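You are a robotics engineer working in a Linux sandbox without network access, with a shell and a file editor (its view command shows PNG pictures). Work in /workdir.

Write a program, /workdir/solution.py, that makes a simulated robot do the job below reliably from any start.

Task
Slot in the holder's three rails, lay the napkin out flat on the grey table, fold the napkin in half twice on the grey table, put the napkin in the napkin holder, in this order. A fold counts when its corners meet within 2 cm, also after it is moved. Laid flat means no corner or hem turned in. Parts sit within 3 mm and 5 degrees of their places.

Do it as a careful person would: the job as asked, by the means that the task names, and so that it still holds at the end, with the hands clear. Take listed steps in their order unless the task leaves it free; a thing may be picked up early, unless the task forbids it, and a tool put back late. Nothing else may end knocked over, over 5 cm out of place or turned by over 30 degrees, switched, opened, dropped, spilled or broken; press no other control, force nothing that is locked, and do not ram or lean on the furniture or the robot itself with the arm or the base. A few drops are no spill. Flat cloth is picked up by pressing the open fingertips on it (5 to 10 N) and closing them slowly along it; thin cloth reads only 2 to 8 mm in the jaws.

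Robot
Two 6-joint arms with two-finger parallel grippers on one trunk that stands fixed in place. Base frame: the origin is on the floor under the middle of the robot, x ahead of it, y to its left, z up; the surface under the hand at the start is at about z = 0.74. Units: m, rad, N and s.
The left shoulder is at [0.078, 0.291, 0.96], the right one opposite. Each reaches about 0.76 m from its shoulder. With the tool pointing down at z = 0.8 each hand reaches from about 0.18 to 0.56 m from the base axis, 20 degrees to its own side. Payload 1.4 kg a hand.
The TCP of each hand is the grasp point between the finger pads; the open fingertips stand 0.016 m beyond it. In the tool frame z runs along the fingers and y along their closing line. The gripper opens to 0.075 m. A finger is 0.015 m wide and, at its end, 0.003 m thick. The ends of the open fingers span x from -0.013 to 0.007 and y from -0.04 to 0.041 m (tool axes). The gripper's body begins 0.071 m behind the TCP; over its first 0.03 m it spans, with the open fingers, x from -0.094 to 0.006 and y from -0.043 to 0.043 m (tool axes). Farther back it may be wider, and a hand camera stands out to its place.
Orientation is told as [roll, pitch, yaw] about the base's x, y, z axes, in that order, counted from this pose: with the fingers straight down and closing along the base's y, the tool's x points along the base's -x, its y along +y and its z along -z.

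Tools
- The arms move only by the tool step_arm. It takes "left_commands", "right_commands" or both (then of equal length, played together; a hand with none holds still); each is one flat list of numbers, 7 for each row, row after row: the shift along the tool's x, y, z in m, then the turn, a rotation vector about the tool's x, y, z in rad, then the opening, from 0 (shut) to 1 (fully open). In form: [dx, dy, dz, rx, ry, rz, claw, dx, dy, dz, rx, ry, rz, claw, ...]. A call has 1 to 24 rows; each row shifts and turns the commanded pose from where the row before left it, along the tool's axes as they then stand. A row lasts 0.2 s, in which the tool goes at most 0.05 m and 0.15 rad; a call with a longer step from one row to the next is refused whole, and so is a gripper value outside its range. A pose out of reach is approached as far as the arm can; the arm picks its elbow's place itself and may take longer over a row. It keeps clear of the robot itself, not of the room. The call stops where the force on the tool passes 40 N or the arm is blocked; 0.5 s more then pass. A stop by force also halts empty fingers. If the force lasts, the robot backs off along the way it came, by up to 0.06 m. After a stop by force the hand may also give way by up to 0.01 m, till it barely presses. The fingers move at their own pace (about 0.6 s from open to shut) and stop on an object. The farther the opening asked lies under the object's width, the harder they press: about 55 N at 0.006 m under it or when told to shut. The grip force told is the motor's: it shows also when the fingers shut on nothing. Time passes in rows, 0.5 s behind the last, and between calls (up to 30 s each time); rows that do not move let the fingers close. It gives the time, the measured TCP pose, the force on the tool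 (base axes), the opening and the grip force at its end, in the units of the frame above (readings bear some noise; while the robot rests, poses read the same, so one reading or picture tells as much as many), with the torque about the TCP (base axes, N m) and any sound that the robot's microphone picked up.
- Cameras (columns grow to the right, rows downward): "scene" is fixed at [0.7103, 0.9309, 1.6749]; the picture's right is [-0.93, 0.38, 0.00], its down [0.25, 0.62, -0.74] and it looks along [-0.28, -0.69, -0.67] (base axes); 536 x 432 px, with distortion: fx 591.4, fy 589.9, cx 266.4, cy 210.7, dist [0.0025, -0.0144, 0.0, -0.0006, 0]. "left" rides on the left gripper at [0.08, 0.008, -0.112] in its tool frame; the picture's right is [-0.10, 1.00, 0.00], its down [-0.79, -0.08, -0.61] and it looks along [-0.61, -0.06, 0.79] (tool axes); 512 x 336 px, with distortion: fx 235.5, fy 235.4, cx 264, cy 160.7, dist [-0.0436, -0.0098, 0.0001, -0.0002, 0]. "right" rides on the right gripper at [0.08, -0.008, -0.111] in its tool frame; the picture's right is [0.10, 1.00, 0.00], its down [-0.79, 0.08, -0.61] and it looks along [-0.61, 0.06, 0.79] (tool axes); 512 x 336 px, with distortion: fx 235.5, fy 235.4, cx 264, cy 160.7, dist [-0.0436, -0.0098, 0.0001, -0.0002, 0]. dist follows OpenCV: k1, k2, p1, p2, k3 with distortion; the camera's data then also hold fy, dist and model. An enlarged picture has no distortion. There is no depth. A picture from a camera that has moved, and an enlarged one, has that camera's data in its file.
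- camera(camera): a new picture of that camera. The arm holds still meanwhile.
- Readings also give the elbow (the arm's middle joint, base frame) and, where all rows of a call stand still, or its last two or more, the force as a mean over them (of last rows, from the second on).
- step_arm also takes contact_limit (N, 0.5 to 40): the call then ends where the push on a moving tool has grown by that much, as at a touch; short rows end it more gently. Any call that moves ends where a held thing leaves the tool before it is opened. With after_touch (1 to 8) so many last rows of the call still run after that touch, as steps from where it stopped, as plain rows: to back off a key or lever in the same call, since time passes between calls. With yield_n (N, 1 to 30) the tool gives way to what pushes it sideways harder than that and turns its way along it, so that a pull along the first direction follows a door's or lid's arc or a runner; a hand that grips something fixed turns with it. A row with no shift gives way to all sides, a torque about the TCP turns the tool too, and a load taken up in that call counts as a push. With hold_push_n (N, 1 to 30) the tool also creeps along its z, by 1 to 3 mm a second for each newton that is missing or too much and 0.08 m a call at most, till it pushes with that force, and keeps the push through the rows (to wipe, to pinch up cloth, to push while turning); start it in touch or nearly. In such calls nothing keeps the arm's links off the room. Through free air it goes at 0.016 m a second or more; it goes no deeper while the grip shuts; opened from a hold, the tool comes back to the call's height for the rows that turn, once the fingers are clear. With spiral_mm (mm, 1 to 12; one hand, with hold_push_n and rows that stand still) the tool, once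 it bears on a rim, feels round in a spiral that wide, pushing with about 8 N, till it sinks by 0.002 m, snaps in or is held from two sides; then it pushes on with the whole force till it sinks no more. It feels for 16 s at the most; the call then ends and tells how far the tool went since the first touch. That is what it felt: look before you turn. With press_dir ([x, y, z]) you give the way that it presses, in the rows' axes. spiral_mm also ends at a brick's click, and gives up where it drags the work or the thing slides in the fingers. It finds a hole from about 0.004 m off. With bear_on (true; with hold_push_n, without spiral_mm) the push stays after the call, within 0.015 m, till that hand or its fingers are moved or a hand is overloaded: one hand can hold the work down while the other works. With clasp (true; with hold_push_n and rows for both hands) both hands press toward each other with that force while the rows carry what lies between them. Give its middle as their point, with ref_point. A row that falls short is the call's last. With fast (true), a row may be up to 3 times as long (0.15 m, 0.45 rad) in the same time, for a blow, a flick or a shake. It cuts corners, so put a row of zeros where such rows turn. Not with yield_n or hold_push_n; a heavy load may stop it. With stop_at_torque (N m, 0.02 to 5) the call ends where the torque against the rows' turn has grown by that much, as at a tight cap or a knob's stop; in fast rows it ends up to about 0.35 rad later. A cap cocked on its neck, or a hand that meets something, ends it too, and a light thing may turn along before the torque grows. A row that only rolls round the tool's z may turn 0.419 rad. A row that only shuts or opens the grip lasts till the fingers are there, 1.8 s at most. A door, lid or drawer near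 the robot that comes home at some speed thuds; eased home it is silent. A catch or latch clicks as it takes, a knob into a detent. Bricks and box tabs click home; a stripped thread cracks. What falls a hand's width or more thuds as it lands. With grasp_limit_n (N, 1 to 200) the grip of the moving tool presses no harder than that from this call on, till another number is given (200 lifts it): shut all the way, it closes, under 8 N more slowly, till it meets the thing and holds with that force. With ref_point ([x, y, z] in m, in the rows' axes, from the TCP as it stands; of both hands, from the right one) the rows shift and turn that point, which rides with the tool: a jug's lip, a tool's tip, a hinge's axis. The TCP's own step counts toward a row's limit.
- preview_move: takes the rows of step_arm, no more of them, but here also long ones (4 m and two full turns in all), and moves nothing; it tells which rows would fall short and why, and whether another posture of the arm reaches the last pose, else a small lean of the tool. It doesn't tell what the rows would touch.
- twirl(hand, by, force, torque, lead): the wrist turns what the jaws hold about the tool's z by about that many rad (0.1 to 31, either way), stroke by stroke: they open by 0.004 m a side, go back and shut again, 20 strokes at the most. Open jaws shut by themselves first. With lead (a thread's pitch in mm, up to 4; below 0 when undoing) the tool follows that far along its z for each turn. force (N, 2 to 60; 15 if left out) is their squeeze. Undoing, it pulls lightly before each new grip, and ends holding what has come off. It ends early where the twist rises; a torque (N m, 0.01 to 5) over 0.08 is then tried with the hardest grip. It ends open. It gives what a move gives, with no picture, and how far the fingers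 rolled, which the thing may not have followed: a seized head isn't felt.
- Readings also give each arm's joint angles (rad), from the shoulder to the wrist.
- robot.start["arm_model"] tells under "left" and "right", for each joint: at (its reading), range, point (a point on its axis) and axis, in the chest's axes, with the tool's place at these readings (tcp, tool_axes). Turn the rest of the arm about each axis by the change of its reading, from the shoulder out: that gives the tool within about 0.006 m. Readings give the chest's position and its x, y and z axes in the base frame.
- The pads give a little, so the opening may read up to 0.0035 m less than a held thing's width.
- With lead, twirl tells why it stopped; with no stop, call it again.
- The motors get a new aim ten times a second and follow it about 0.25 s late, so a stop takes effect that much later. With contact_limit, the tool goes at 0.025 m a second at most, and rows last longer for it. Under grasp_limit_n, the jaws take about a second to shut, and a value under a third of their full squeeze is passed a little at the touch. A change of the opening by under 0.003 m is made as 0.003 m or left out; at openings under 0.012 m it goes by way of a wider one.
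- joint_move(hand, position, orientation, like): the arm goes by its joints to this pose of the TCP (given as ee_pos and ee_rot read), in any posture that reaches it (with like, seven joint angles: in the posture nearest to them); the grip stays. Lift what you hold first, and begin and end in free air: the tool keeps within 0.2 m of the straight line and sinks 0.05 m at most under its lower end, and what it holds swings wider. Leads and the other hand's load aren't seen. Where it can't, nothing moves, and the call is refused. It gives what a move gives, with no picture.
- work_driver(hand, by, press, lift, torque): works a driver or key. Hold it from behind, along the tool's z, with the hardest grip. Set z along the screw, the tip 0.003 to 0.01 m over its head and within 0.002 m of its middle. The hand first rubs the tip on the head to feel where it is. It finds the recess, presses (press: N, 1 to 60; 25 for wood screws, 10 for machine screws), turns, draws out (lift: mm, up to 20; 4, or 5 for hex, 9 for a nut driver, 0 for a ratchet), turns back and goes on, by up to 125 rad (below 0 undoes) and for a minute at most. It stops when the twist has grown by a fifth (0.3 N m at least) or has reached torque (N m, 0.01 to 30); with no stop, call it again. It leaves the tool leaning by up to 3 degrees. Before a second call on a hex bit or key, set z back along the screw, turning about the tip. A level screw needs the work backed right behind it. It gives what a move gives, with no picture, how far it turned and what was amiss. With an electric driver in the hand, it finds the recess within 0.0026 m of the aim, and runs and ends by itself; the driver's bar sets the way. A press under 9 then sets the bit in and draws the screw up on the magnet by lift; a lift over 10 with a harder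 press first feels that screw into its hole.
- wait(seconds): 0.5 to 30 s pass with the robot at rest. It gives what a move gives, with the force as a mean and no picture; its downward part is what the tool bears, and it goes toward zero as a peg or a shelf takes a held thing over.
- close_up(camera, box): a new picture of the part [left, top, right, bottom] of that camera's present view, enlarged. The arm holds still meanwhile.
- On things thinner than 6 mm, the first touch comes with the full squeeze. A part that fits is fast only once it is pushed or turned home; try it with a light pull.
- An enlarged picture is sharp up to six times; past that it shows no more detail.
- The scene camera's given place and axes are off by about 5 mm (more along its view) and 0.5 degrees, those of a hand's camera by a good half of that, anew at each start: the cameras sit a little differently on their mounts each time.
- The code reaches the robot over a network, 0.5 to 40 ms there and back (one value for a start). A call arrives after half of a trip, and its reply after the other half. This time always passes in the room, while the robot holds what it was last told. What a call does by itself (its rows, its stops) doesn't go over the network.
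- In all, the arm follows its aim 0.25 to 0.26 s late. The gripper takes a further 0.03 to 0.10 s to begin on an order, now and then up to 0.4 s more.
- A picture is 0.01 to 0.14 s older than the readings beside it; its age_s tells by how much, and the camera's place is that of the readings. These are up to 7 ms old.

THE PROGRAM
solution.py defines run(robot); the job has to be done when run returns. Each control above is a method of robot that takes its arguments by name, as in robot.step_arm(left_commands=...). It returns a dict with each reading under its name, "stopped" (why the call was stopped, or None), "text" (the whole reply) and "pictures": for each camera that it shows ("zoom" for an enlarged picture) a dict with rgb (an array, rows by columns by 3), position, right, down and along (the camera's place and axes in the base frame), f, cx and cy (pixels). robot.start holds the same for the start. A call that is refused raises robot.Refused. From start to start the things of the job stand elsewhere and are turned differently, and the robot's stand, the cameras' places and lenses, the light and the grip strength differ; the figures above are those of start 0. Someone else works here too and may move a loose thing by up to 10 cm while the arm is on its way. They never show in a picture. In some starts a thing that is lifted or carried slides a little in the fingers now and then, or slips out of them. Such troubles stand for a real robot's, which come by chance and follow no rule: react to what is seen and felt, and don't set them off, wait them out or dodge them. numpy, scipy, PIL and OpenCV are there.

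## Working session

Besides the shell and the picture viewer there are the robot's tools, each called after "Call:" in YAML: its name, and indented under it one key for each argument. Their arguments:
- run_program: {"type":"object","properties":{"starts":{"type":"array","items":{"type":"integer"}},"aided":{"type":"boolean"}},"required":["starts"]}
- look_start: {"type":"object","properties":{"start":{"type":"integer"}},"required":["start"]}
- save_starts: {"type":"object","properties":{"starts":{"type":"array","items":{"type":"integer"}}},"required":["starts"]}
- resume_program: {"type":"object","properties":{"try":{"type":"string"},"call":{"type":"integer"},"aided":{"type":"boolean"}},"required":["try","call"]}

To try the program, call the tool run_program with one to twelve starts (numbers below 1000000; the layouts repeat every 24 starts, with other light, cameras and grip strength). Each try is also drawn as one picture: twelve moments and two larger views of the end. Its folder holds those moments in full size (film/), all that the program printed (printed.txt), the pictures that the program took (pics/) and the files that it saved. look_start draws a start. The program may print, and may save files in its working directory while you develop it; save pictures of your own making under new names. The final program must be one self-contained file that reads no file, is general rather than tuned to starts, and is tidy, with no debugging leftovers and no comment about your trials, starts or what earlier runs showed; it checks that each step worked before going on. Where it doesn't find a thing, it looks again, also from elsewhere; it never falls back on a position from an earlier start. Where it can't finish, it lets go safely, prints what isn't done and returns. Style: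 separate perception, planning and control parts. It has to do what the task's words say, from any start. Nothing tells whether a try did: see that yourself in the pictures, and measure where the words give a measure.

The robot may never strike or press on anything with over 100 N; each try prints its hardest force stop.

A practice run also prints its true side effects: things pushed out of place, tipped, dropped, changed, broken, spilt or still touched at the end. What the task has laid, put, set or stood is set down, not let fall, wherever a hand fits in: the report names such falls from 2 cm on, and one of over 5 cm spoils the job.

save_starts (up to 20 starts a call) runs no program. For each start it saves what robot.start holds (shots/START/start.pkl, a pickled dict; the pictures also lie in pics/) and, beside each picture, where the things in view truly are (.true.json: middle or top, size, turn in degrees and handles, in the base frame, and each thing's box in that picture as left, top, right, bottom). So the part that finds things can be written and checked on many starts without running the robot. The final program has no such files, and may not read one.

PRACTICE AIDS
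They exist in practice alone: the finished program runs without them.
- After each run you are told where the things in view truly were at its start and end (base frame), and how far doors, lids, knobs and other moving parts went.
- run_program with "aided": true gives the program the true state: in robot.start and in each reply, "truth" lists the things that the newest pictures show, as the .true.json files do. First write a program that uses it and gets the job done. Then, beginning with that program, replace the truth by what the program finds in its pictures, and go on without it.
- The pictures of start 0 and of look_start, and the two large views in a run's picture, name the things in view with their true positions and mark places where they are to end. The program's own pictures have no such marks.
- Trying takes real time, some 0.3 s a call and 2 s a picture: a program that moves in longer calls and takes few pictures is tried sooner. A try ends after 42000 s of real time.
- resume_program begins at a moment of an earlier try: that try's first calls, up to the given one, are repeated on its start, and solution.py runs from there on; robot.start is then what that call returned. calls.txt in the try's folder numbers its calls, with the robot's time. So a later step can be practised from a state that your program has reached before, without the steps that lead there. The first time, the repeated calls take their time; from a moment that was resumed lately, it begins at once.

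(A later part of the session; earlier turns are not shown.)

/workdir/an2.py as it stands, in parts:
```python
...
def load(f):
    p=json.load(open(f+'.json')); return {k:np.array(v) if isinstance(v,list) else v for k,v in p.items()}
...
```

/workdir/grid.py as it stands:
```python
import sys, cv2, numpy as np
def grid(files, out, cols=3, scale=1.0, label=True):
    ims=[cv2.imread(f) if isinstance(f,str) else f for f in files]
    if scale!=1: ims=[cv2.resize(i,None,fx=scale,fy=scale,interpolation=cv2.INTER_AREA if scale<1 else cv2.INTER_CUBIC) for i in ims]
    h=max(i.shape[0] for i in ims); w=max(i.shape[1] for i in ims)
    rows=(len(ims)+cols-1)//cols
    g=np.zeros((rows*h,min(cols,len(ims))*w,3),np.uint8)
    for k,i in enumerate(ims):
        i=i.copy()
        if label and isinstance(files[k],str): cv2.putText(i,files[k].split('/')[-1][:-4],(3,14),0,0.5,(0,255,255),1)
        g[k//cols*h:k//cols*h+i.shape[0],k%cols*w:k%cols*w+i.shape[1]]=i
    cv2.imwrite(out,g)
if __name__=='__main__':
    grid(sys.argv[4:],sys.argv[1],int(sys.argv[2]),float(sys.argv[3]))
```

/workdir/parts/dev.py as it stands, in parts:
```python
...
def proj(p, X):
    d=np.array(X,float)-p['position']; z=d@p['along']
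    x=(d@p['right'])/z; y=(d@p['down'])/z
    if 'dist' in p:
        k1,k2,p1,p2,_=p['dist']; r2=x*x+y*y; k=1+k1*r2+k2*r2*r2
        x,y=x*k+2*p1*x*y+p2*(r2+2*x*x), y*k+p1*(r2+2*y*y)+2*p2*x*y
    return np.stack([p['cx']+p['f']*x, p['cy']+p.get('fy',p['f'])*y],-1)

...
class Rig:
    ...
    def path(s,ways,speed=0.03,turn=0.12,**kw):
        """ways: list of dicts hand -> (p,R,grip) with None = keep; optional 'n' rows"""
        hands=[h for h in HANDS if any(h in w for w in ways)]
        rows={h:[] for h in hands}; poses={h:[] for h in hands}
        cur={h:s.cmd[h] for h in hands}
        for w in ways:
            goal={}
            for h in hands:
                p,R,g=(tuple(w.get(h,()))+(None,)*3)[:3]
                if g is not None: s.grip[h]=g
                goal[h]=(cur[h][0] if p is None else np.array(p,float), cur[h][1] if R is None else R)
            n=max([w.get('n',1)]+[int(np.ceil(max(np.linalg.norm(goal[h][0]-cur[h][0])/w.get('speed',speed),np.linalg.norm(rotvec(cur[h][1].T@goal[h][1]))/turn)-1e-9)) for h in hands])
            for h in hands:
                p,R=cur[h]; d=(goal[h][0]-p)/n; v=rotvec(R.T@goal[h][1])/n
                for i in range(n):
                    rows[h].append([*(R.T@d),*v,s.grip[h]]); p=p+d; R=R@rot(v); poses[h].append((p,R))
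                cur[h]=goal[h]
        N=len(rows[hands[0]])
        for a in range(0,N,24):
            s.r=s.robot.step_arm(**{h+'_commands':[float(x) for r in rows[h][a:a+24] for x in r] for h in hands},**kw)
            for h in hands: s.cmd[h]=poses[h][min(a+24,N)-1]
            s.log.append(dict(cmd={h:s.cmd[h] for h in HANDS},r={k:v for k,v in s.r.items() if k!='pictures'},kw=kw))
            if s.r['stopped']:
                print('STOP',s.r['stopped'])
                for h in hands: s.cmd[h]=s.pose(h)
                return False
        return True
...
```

```bash
cd /workdir; r=$(ls runs | tail -1 | cut -c1-3); for d in runs/$r*; do echo $d; grep -v -E "^(left|right|chest|time)" $d/log.txt | sed -e "s/'corners.*top_z/top_z/" | cut -c1-230; done; python3 grid.py view/a.png 4 0.75 $(for d in runs/$r*; do ls $d/pics/*.png | tail -n +4 | sed -n '2,5p'; done)
```

```text
runs/007_start12
hover t=3.8 real=4 right p=[ 0.3812 -0.1745  0.7783] lag=[-0.4395 -1.2831 -7.3   ] rlag=[ 0.3979 -0.0507  0.0321] F=[-1.1, 1.8, 1.9] w=0.045 gf=0.1
press t=5.5 real=8 right p=[ 0.3867 -0.1729  0.7597] lag=[-5.9395 -2.8831 11.3   ] rlag=[0.1231 0.9662 0.0321] F=[0.3, 0.9, 1.6] w=0.045 gf=0.0
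shut t=18.8 real=63 right p=[ 0.3875 -0.1713  0.7567] lag=[-6.7395 -4.4831 14.3   ] rlag=[-0.9061  1.0406  0.1384] F=[-2.6, -0.3, 9.6] w=0.0022 gf=7.0
[{'name': 'napkin', 'centre': [0.469, -0.186, 0.756], top_z': 0.792, 'own_corners': [[0.496, -0.141, 0.741], [0.572, -0.163, 0.755], [0.532, -0.272, 0.741], [0.34, -0.142, 0.741]], 'lies_open': 0.3}]
up t=20.3 real=71 right p=[ 0.3771 -0.1749  0.777 ] lag=[10.4  3.6 29.7] rlag=[ 0.9406 -2.5485 -0.0063] F=[-0.3, -0.8, -3.6] w=0.0022 gf=6.9
[{'name': 'napkin', 'centre': [0.465, -0.187, 0.757], top_z': 0.789, 'own_corners': [[0.496, -0.141, 0.741], [0.572, -0.163, 0.755], [0.532, -0.272, 0.741], [0.324, -0.159, 0.749]], 'lies_open': 0.31}]
up t=22.4 real=81 right p=[ 0.4195 -0.12    0.9489] lag=[ 0.5 -0.  31.1] rlag=[ 0.3862 -2.1387  1.3772] F=[0.6, -0.4, -2.8] w=0.0022 gf=6.9
up t=25.2 real=94 right p=[ 0.4237 -0.0757  1.201 ] lag=[-3.7 -4.3 39. ] rlag=[ 1.9794 -4.2615 -0.5072] F=[1.0, -0.7, -2.6] w=0.0022 gf=7.5
up t=26.7 real=99 right p=[ 0.4242 -0.0763  1.2014] lag=[-4.2 -3.7 38.6] rlag=[ 1.9926 -4.0673 -0.2969] F=[0.6, -1.1, -2.3] w=0.0022 gf=6.6
[{'name': 'napkin', 'centre': [0.438, -0.068, 1.044], top_z': 1.229, 'own_corners': [[0.418, -0.032, 0.996], [0.47, -0.11, 0.842], [0.461, -0.084, 0.922], [0.41, -0.06, 1.151]], 'lies_open': 0.14}]
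runs/007_start13
hover t=3.5 real=4 right p=[ 0.4064 -0.1952  0.7811] lag=[  0.4196  -0.1597 -10.1   ] rlag=[-0.1947  0.1209 -0.8776] F=[-0.5, 0.5, 1.1] w=0.0601 gf=0.0
press t=5.2 real=9 right p=[ 0.411  -0.1943  0.7632] lag=[-4.1804 -1.0597  7.8   ] rlag=[-0.3178  1.0076 -0.7678] F=[-0.3, 0.5, 2.6] w=0.0601 gf=0.1
shut t=9.3 real=30 right p=[ 0.4125 -0.1925  0.7547] lag=[-5.6804 -2.8597 16.3   ] rlag=[-0.9602  1.2749 -0.5985] F=[-1.7, -0.3, 9.4] w=0.0016 gf=52.4
[{'name': 'napkin', 'centre': [0.487, -0.244, 0.754], top_z': 0.796, 'own_corners': [[0.535, -0.216, 0.741], [0.566, -0.259, 0.758], [0.49, -0.383, 0.741], [0.394, -0.16, 0.755]], 'lies_open': 0.32}]
up t=10.9 real=41 right p=[ 0.3998 -0.1952  0.7731] lag=[12.7  2.7 31.6] rlag=[ 0.7162 -2.6614 -0.1276] F=[-0.5, 0.0, -2.8] w=0.0016 gf=52.0
[{'name': 'napkin', 'centre': [0.484, -0.245, 0.757], top_z': 0.805, 'own_corners': [[0.535, -0.216, 0.741], [0.566, -0.259, 0.757], [0.49, -0.383, 0.741], [0.362, -0.18, 0.758]], 'lies_open': 0.32}]
up t=13.2 real=54 right p=[ 0.4193 -0.123   0.9459] lag=[ 0.7  3.  34.1] rlag=[ 0.7359 -2.4168  2.6696] F=[-0.2, -1.0, -3.3] w=0.0016 gf=52.3
up t=15.9 real=67 right p=[ 0.4265 -0.0757  1.1979] lag=[-6.5 -4.3 42.1] rlag=[ 2.0545 -4.4846  0.508 ] F=[0.7, -1.2, -2.0] w=0.0016 gf=52.0
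up t=17.4 real=74 right p=[ 0.4277 -0.0756  1.2006] lag=[-7.7 -4.4 39.4] rlag=[ 1.8301 -3.9578  0.7382] F=[1.3, -0.5, 0.5] w=0.0016 gf=52.4
[{'name': 'napkin', 'centre': [0.468, -0.073, 1.06], top_z': 1.225, 'own_corners': [[0.453, -0.057, 1.0], [0.518, -0.071, 0.869], [0.444, -0.066, 0.932], [0.448, -0.078, 1.145]], 'lies_open': 0.14}]
runs/007_start18
hover t=3.5 real=4 right p=[ 0.3959 -0.0585  0.7789] lag=[ 1.8504 -1.6848 -7.9   ] rlag=[-0.356  -0.1934 -0.9576] F=[0.2, -0.6, 2.1] w=0.0335 gf=0.1
press t=5.2 real=9 right p=[ 0.4011 -0.056   0.7632] lag=[-3.3496 -4.1848  7.8   ] rlag=[-0.9234  0.9558 -0.8412] F=[-1.2, 1.6, 2.6] w=0.0335 gf=0.0
shut t=8.9 real=27 right p=[ 0.404  -0.0531  0.7575] lag=[-6.2496 -7.0848 13.5   ] rlag=[-2.0405  1.4135 -0.5402] F=[-2.5, -1.6, 8.6] w=0.0 gf=50.7
[{'name': 'napkin', 'centre': [0.459, -0.141, 0.754], top_z': 0.79, 'own_corners': [[0.508, -0.11, 0.741], [0.547, -0.179, 0.751], [0.435, -0.308, 0.741], [0.396, -0.03, 0.741]], 'lies_open': 0.37}]
up t=10.5 real=34 right p=[ 0.3921 -0.0613  0.7707] lag=[11.9  8.2 36.8] rlag=[ 2.2955 -2.7906 -0.0451] F=[0.2, 0.3, -3.2] w=0.0 gf=51.1
[{'name': 'napkin', 'centre': [0.455, -0.144, 0.755], top_z': 0.795, 'own_corners': [[0.508, -0.11, 0.741], [0.547, -0.178, 0.751], [0.436, -0.309, 0.741], [0.386, -0.036, 0.741]], 'lies_open': 0.37}]
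up t=13.9 real=51 right p=[ 0.4158 -0.1195  0.9444] lag=[ 4.2 -0.5 35.6] rlag=[ 2.7325 -2.7393  2.2899] F=[-1.0, 0.7, -4.2] w=0.0 gf=48.5
up t=16.6 real=62 right p=[ 0.4279 -0.076   1.198 ] lag=[-7.9 -4.  42. ] rlag=[ 4.2472 -3.7026  0.9923] F=[0.7, -1.0, -2.9] w=0.0 gf=48.9
up t=18.1 real=68 right p=[ 0.4279 -0.0758  1.1989] lag=[-7.9 -4.2 41.1] rlag=[ 4.0412 -3.5766  0.9513] F=[0.0, -0.9, -3.2] w=0.0 gf=48.6
[{'name': 'napkin', 'centre': [0.456, -0.057, 1.087], top_z': 1.244, 'own_corners': [[0.412, -0.024, 1.072], [0.492, -0.04, 0.908], [0.422, -0.042, 0.929], [0.443, -0.02, 1.138]], 'lies_open': 0.12}]
runs/007_start19
hover t=3.5 real=6 right p=[ 0.3984 -0.079   0.7797] lag=[ 0.5468 -2.7099 -8.7   ] rlag=[-0.4887 -0.0643 -0.5424] F=[-0.3, -0.1, 1.4] w=0.075 gf=0.1
press t=5.2 real=11 right p=[ 0.4034 -0.0763  0.7627] lag=[-4.4532 -5.4099  8.3   ] rlag=[-0.983   0.8851 -0.5421] F=[1.2, 0.1, 2.9] w=0.075 gf=0.0
shut t=14.0 real=62 right p=[ 0.4028 -0.0768  0.7557] lag=[-3.8532 -4.9099 15.3   ] rlag=[-1.1911  0.692  -0.3096] F=[-1.5, -0.7, 9.0] w=0.0022 gf=12.2
[{'name': 'napkin', 'centre': [0.454, -0.138, 0.756], top_z': 0.805, 'own_corners': [[0.486, -0.123, 0.741], [0.544, -0.169, 0.749], [0.453, -0.29, 0.741], [0.377, -0.033, 0.76]], 'lies_open': 0.32}]
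up t=15.6 real=72 right p=[ 0.3936 -0.0826  0.7696] lag=[ 9.2  5.8 36.1] rlag=[ 1.345  -2.1935 -0.029 ] F=[0.0, 0.2, -3.7] w=0.0022 gf=11.8
[{'name': 'napkin', 'centre': [0.45, -0.141, 0.759], top_z': 0.817, 'own_corners': [[0.486, -0.124, 0.741], [0.545, -0.167, 0.749], [0.454, -0.29, 0.741], [0.376, -0.039, 0.764]], 'lies_open': 0.31}]
up t=18.8 real=99 right p=[ 0.4181 -0.1205  0.9446] lag=[ 1.9  0.5 35.4] rlag=[ 2.074  -1.6403  2.3146] F=[-0.7, 0.3, -2.0] w=0.0022 gf=11.6
up t=21.6 real=111 right p=[ 0.4251 -0.082   1.1983] lag=[-5.1  2.  41.7] rlag=[ 3.4469 -2.9361  0.9003] F=[0.1, -0.7, -3.0] w=0.0022 gf=11.8
up t=23.1 real=119 right p=[ 0.4253 -0.0818  1.1994] lag=[-5.3  1.8 40.6] rlag=[ 3.373  -2.8481  0.8437] F=[-0.4, -0.3, -3.5] w=0.0022 gf=12.4
[{'name': 'napkin', 'centre': [0.442, -0.068, 1.174], top_z': 1.284, 'own_corners': [[0.399, -0.059, 1.116], [0.454, -0.053, 1.023], [0.457, -0.124, 1.046], [0.414, -0.086, 1.152]], 'lies_open': 0.11}]
```

View /workdir/view/a.png

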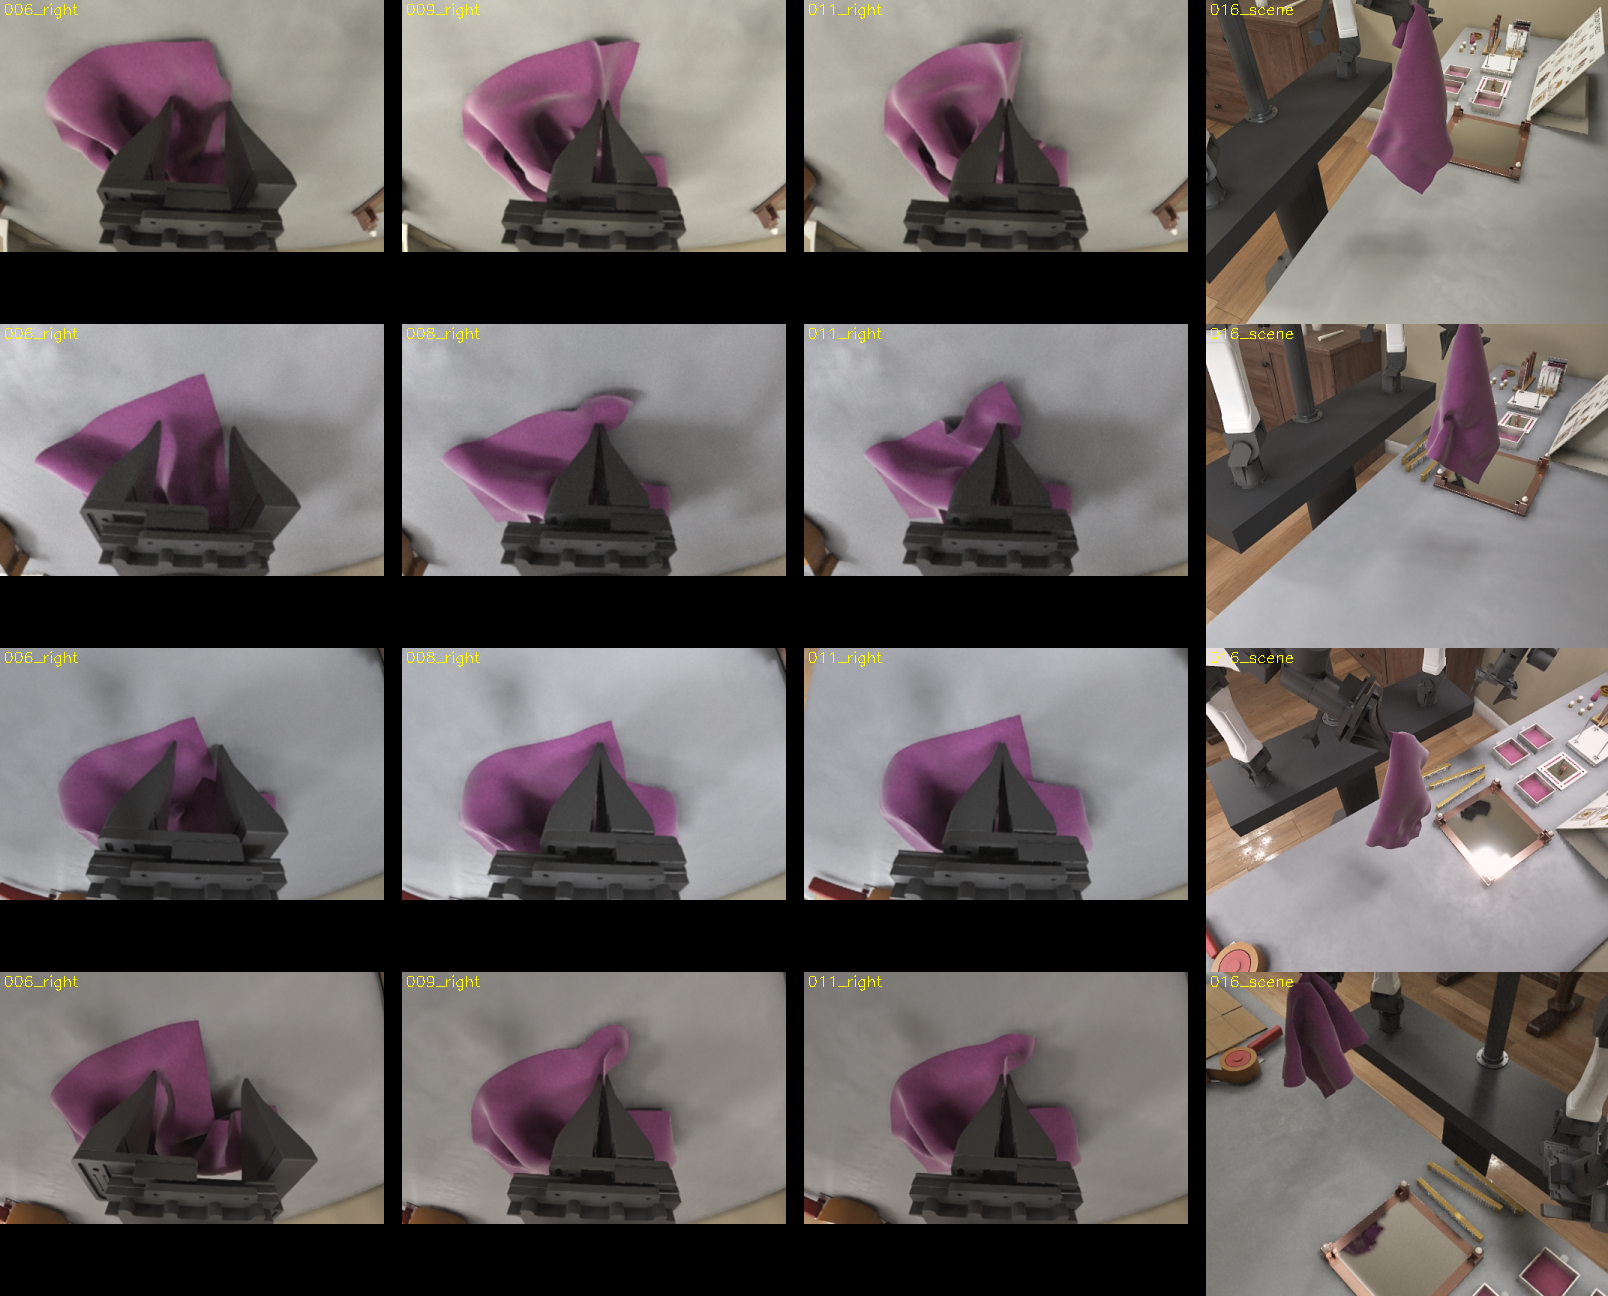

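```bash
cd /workdir
cat > an3.py <<'EOF'
import sys; sys.path.insert(0,'parts')
from dev import *
import matplotlib
EOF
cat > an3.py <<'EOF'
import sys; sys.path.insert(0,'parts')
from dev import *
from grid import grid
def chroma(rgb):
    l=np.log(cv2.GaussianBlur(rgb,(0,0),0.7).astype(np.float32)+8); return np.dstack([l[...,0]-l[...,1],l[...,2]-l[...,1]])
ims=[]
for i in range(24):
    s=pickle.load(open(f'shots/{i}/start.pkl','rb')); T=json.load(open(f'shots/{i}/pics/000_scene.true.json'))['things']
    H=np.array([t for t in T if t['name']=='napkin holder' and 'top' in t][0]['top'])
    p=s['pictures']['scene']; c=chroma(p['rgb'])
    def samp(P):
        u=proj(p,P).round().astype(int); ok=(u[:,0]>=0)&(u[:,0]<536)&(u[:,1]>=0)&(u[:,1]<432); u=u[ok]; return c[u[:,1],u[:,0]],p['rgb'][u[:,1],u[:,0]]
    rng=np.random.default_rng(0)
    tb,tr=samp(H+np.c_[rng.uniform(-.25,.3,500),rng.uniform(-.7,-.15,500),np.zeros(500)]); w=np.median(tb,0)
    N=np.array([t for t in T if t['name']=='napkin'][0]['centre']); nb,_=samp(N+rng.normal(0,0.02,(200,3))*[1,1,0])
    mb,_=samp(H+rng.uniform(-.08,.08,(200,3))*[1,1,0])
    cc=c-w; hb,_=samp(H+rng.uniform(-.14,.14,(3000,3))*[1,1,0]); hb=hb-w; hb=hb[(hb[:,0]>0.12)&(hb[:,1]>-0.4)]
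    rb,_=samp(H+[-.21,0,0]+rng.uniform(-1,1,(3000,3))*[.07,.15,0]); rb=rb-w; rb=rb[rb[:,1]<-0.35]
    f=lambda a: np.round(np.median(a,0),2)
    print(i,'tab',f(tb),np.round(np.percentile(tb-w,[20,80],axis=0).T.ravel(),2),f(tr),'nap',f(nb-w),'mir',f(mb-w),'cop',f(hb),'gold',f(rb))
    if i in (0,5,7,18): ims+= [np.clip(128+cc[...,k]*250,0,255).astype(np.uint8)[...,None].repeat(3,2) for k in (0,1)]
    if i in (0,7):
        c=chroma(s['pictures']['left']['rgb']); ims+= [np.clip(128+c[...,k]*250,0,255).astype(np.uint8)[...,None].repeat(3,2) for k in (0,1)]
grid(ims,'view/a.png',4,0.75)
EOF
python3 an3.py
```

```text
0 tab [-0.03  0.02] [-0.01  0.01 -0.01  0.01] [169.5 175.5 179. ] nap [0.36 0.25] mir [ 0.03 -0.06] cop [ 0.19 -0.08] gold [ 0.16 -0.48]
1 tab [ 0.04 -0.06] [-0.01  0.01 -0.01  0.01] [164. 156. 146.] nap [0.45 0.32] mir [ 0.05 -0.1 ] cop [ 0.24 -0.13] gold [ 0.16 -0.5 ]
2 tab [ 0.01 -0.01] [-0.    0.   -0.    0.01] [188. 186. 184.] nap [0.4  0.29] mir [ 0.06 -0.12] cop [ 0.24 -0.15] gold [ 0.14 -0.49]
3 tab [ 0.01 -0.01] [-0.01  0.01 -0.01  0.01] [127. 124. 123.] nap [0.39 0.27] mir [ 0.05 -0.19] cop [ 0.25 -0.19] gold [ 0.2  -0.49]
4 tab [-0.01  0.02] [-0.01  0.01 -0.01  0.01] [156. 157. 161.] nap [0.46 0.35] mir [ 0.06 -0.18] cop [ 0.24 -0.17] gold [ 0.19 -0.46]
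5 tab [ 0.06 -0.1 ] [-0.01  0.01 -0.01  0.01] [133. 125. 112.] nap [0.44 0.34] mir [ 0.06 -0.18] cop [ 0.24 -0.14] gold [ 0.18 -0.42]
6 tab [-0.05  0.05] [-0.01  0.01 -0.01  0.01] [132. 139. 147.] nap [0.43 0.32] mir [ 0.07 -0.19] cop [ 0.24 -0.17] gold [ 0.19 -0.46]
7 tab [ 0.1  -0.09] [-0.01  0.01 -0.01  0.01] [149. 134. 121.] nap [ 0.04 -0.03] mir [ 0.01 -0.04] cop [ 0.22 -0.11] gold [ 0.12 -0.43]
8 tab [ 0.   -0.06] [-0.01  0.01 -0.01  0.01] [155. 156. 147.] nap [0.4  0.29] mir [ 0.04 -0.09] cop [ 0.25 -0.13] gold [ 0.19 -0.49]
9 tab [-0.03 -0.01] [-0.    0.   -0.01  0.01] [153. 158. 156.] nap [0.38 0.25] mir [ 0.06 -0.13] cop [ 0.23 -0.13] gold [ 0.13 -0.47]
10 tab [ 0.08 -0.07] [-0.    0.01 -0.01  0.01] [169.5 156.  145. ] nap [0.43 0.3 ] mir [ 0.08 -0.2 ] cop [ 0.24 -0.15] gold [ 0.17 -0.44]
11 tab [ 0.05 -0.05] [-0.01  0.01 -0.01  0.01] [145. 136. 128.] nap [0.43 0.34] mir [ 0.07 -0.17] cop [ 0.25 -0.17] gold [ 0.19 -0.45]
12 tab [ 0.01 -0.05] [-0.01  0.01 -0.01  0.01] [154. 151. 143.] nap [0.41 0.31] mir [ 0.07 -0.17] cop [ 0.25 -0.17] gold [ 0.19 -0.48]
13 tab [0.01 0.02] [-0.01  0.01 -0.01  0.01] [151. 150. 152.] nap [0.47 0.36] mir [ 0.07 -0.18] cop [ 0.25 -0.18] gold [ 0.2  -0.46]
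14 tab [ 0.04 -0.05] [-0.01  0.01 -0.01  0.01] [158. 151. 143.] nap [0.43 0.31] mir [ 0.   -0.03] cop [ 0.21 -0.1 ] gold [ 0.17 -0.48]
15 tab [ 0.01 -0.05] [-0.    0.01 -0.01  0.01] [148. 147. 139.] nap [0.45 0.34] mir [ 0.06 -0.16] cop [ 0.24 -0.16] gold [ 0.2  -0.48]
16 tab [ 0.04 -0.08] [-0.    0.01 -0.01  0.01] [156. 150. 137.] nap [0.37 0.23] mir [ 0.04 -0.08] cop [ 0.25 -0.13] gold [ 0.2 -0.5]
17 tab [ 0.06 -0.06] [-0.01  0.01 -0.01  0.01] [168.  158.5 149. ] nap [0.39 0.25] mir [ 0.04 -0.08] cop [ 0.24 -0.13] gold [ 0.2 -0.5]
18 tab [0.03 0.02] [-0.    0.01 -0.    0.01] [170. 164. 168.] nap [0.44 0.33] mir [ 0.05 -0.12] cop [ 0.22 -0.13] gold [ 0.14 -0.46]
19 tab [ 0.01 -0.03] [-0.01  0.01 -0.01  0.01] [129. 127. 123.] nap [0.45 0.34] mir [ 0.05 -0.1 ] cop [ 0.24 -0.13] gold [ 0.18 -0.51]
20 tab [ 0.07 -0.06] [-0.01  0.01 -0.01  0.01] [141. 131. 122.] nap [0.33 0.22] mir [ 0.04 -0.09] cop [ 0.25 -0.12] gold [ 0.2  -0.49]
21 tab [0.   0.01] [ 0.    0.01 -0.01  0.01] [133. 132. 133.] nap [0.38 0.27] mir [ 0.02 -0.05] cop [ 0.22 -0.11] gold [ 0.13 -0.43]
22 tab [ 0.02 -0.01] [-0.    0.01 -0.01  0.01] [166. 161. 159.] nap [0.47 0.34] mir [ 0.07 -0.17] cop [ 0.24 -0.18] gold [ 0.19 -0.48]
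23 tab [-0.02  0.  ] [-0.    0.02 -0.01  0.01] [167. 171. 170.] nap [0.37 0.25] mir [ 0.06 -0.13] cop [ 0.25 -0.15] gold [ 0.17 -0.53]
```

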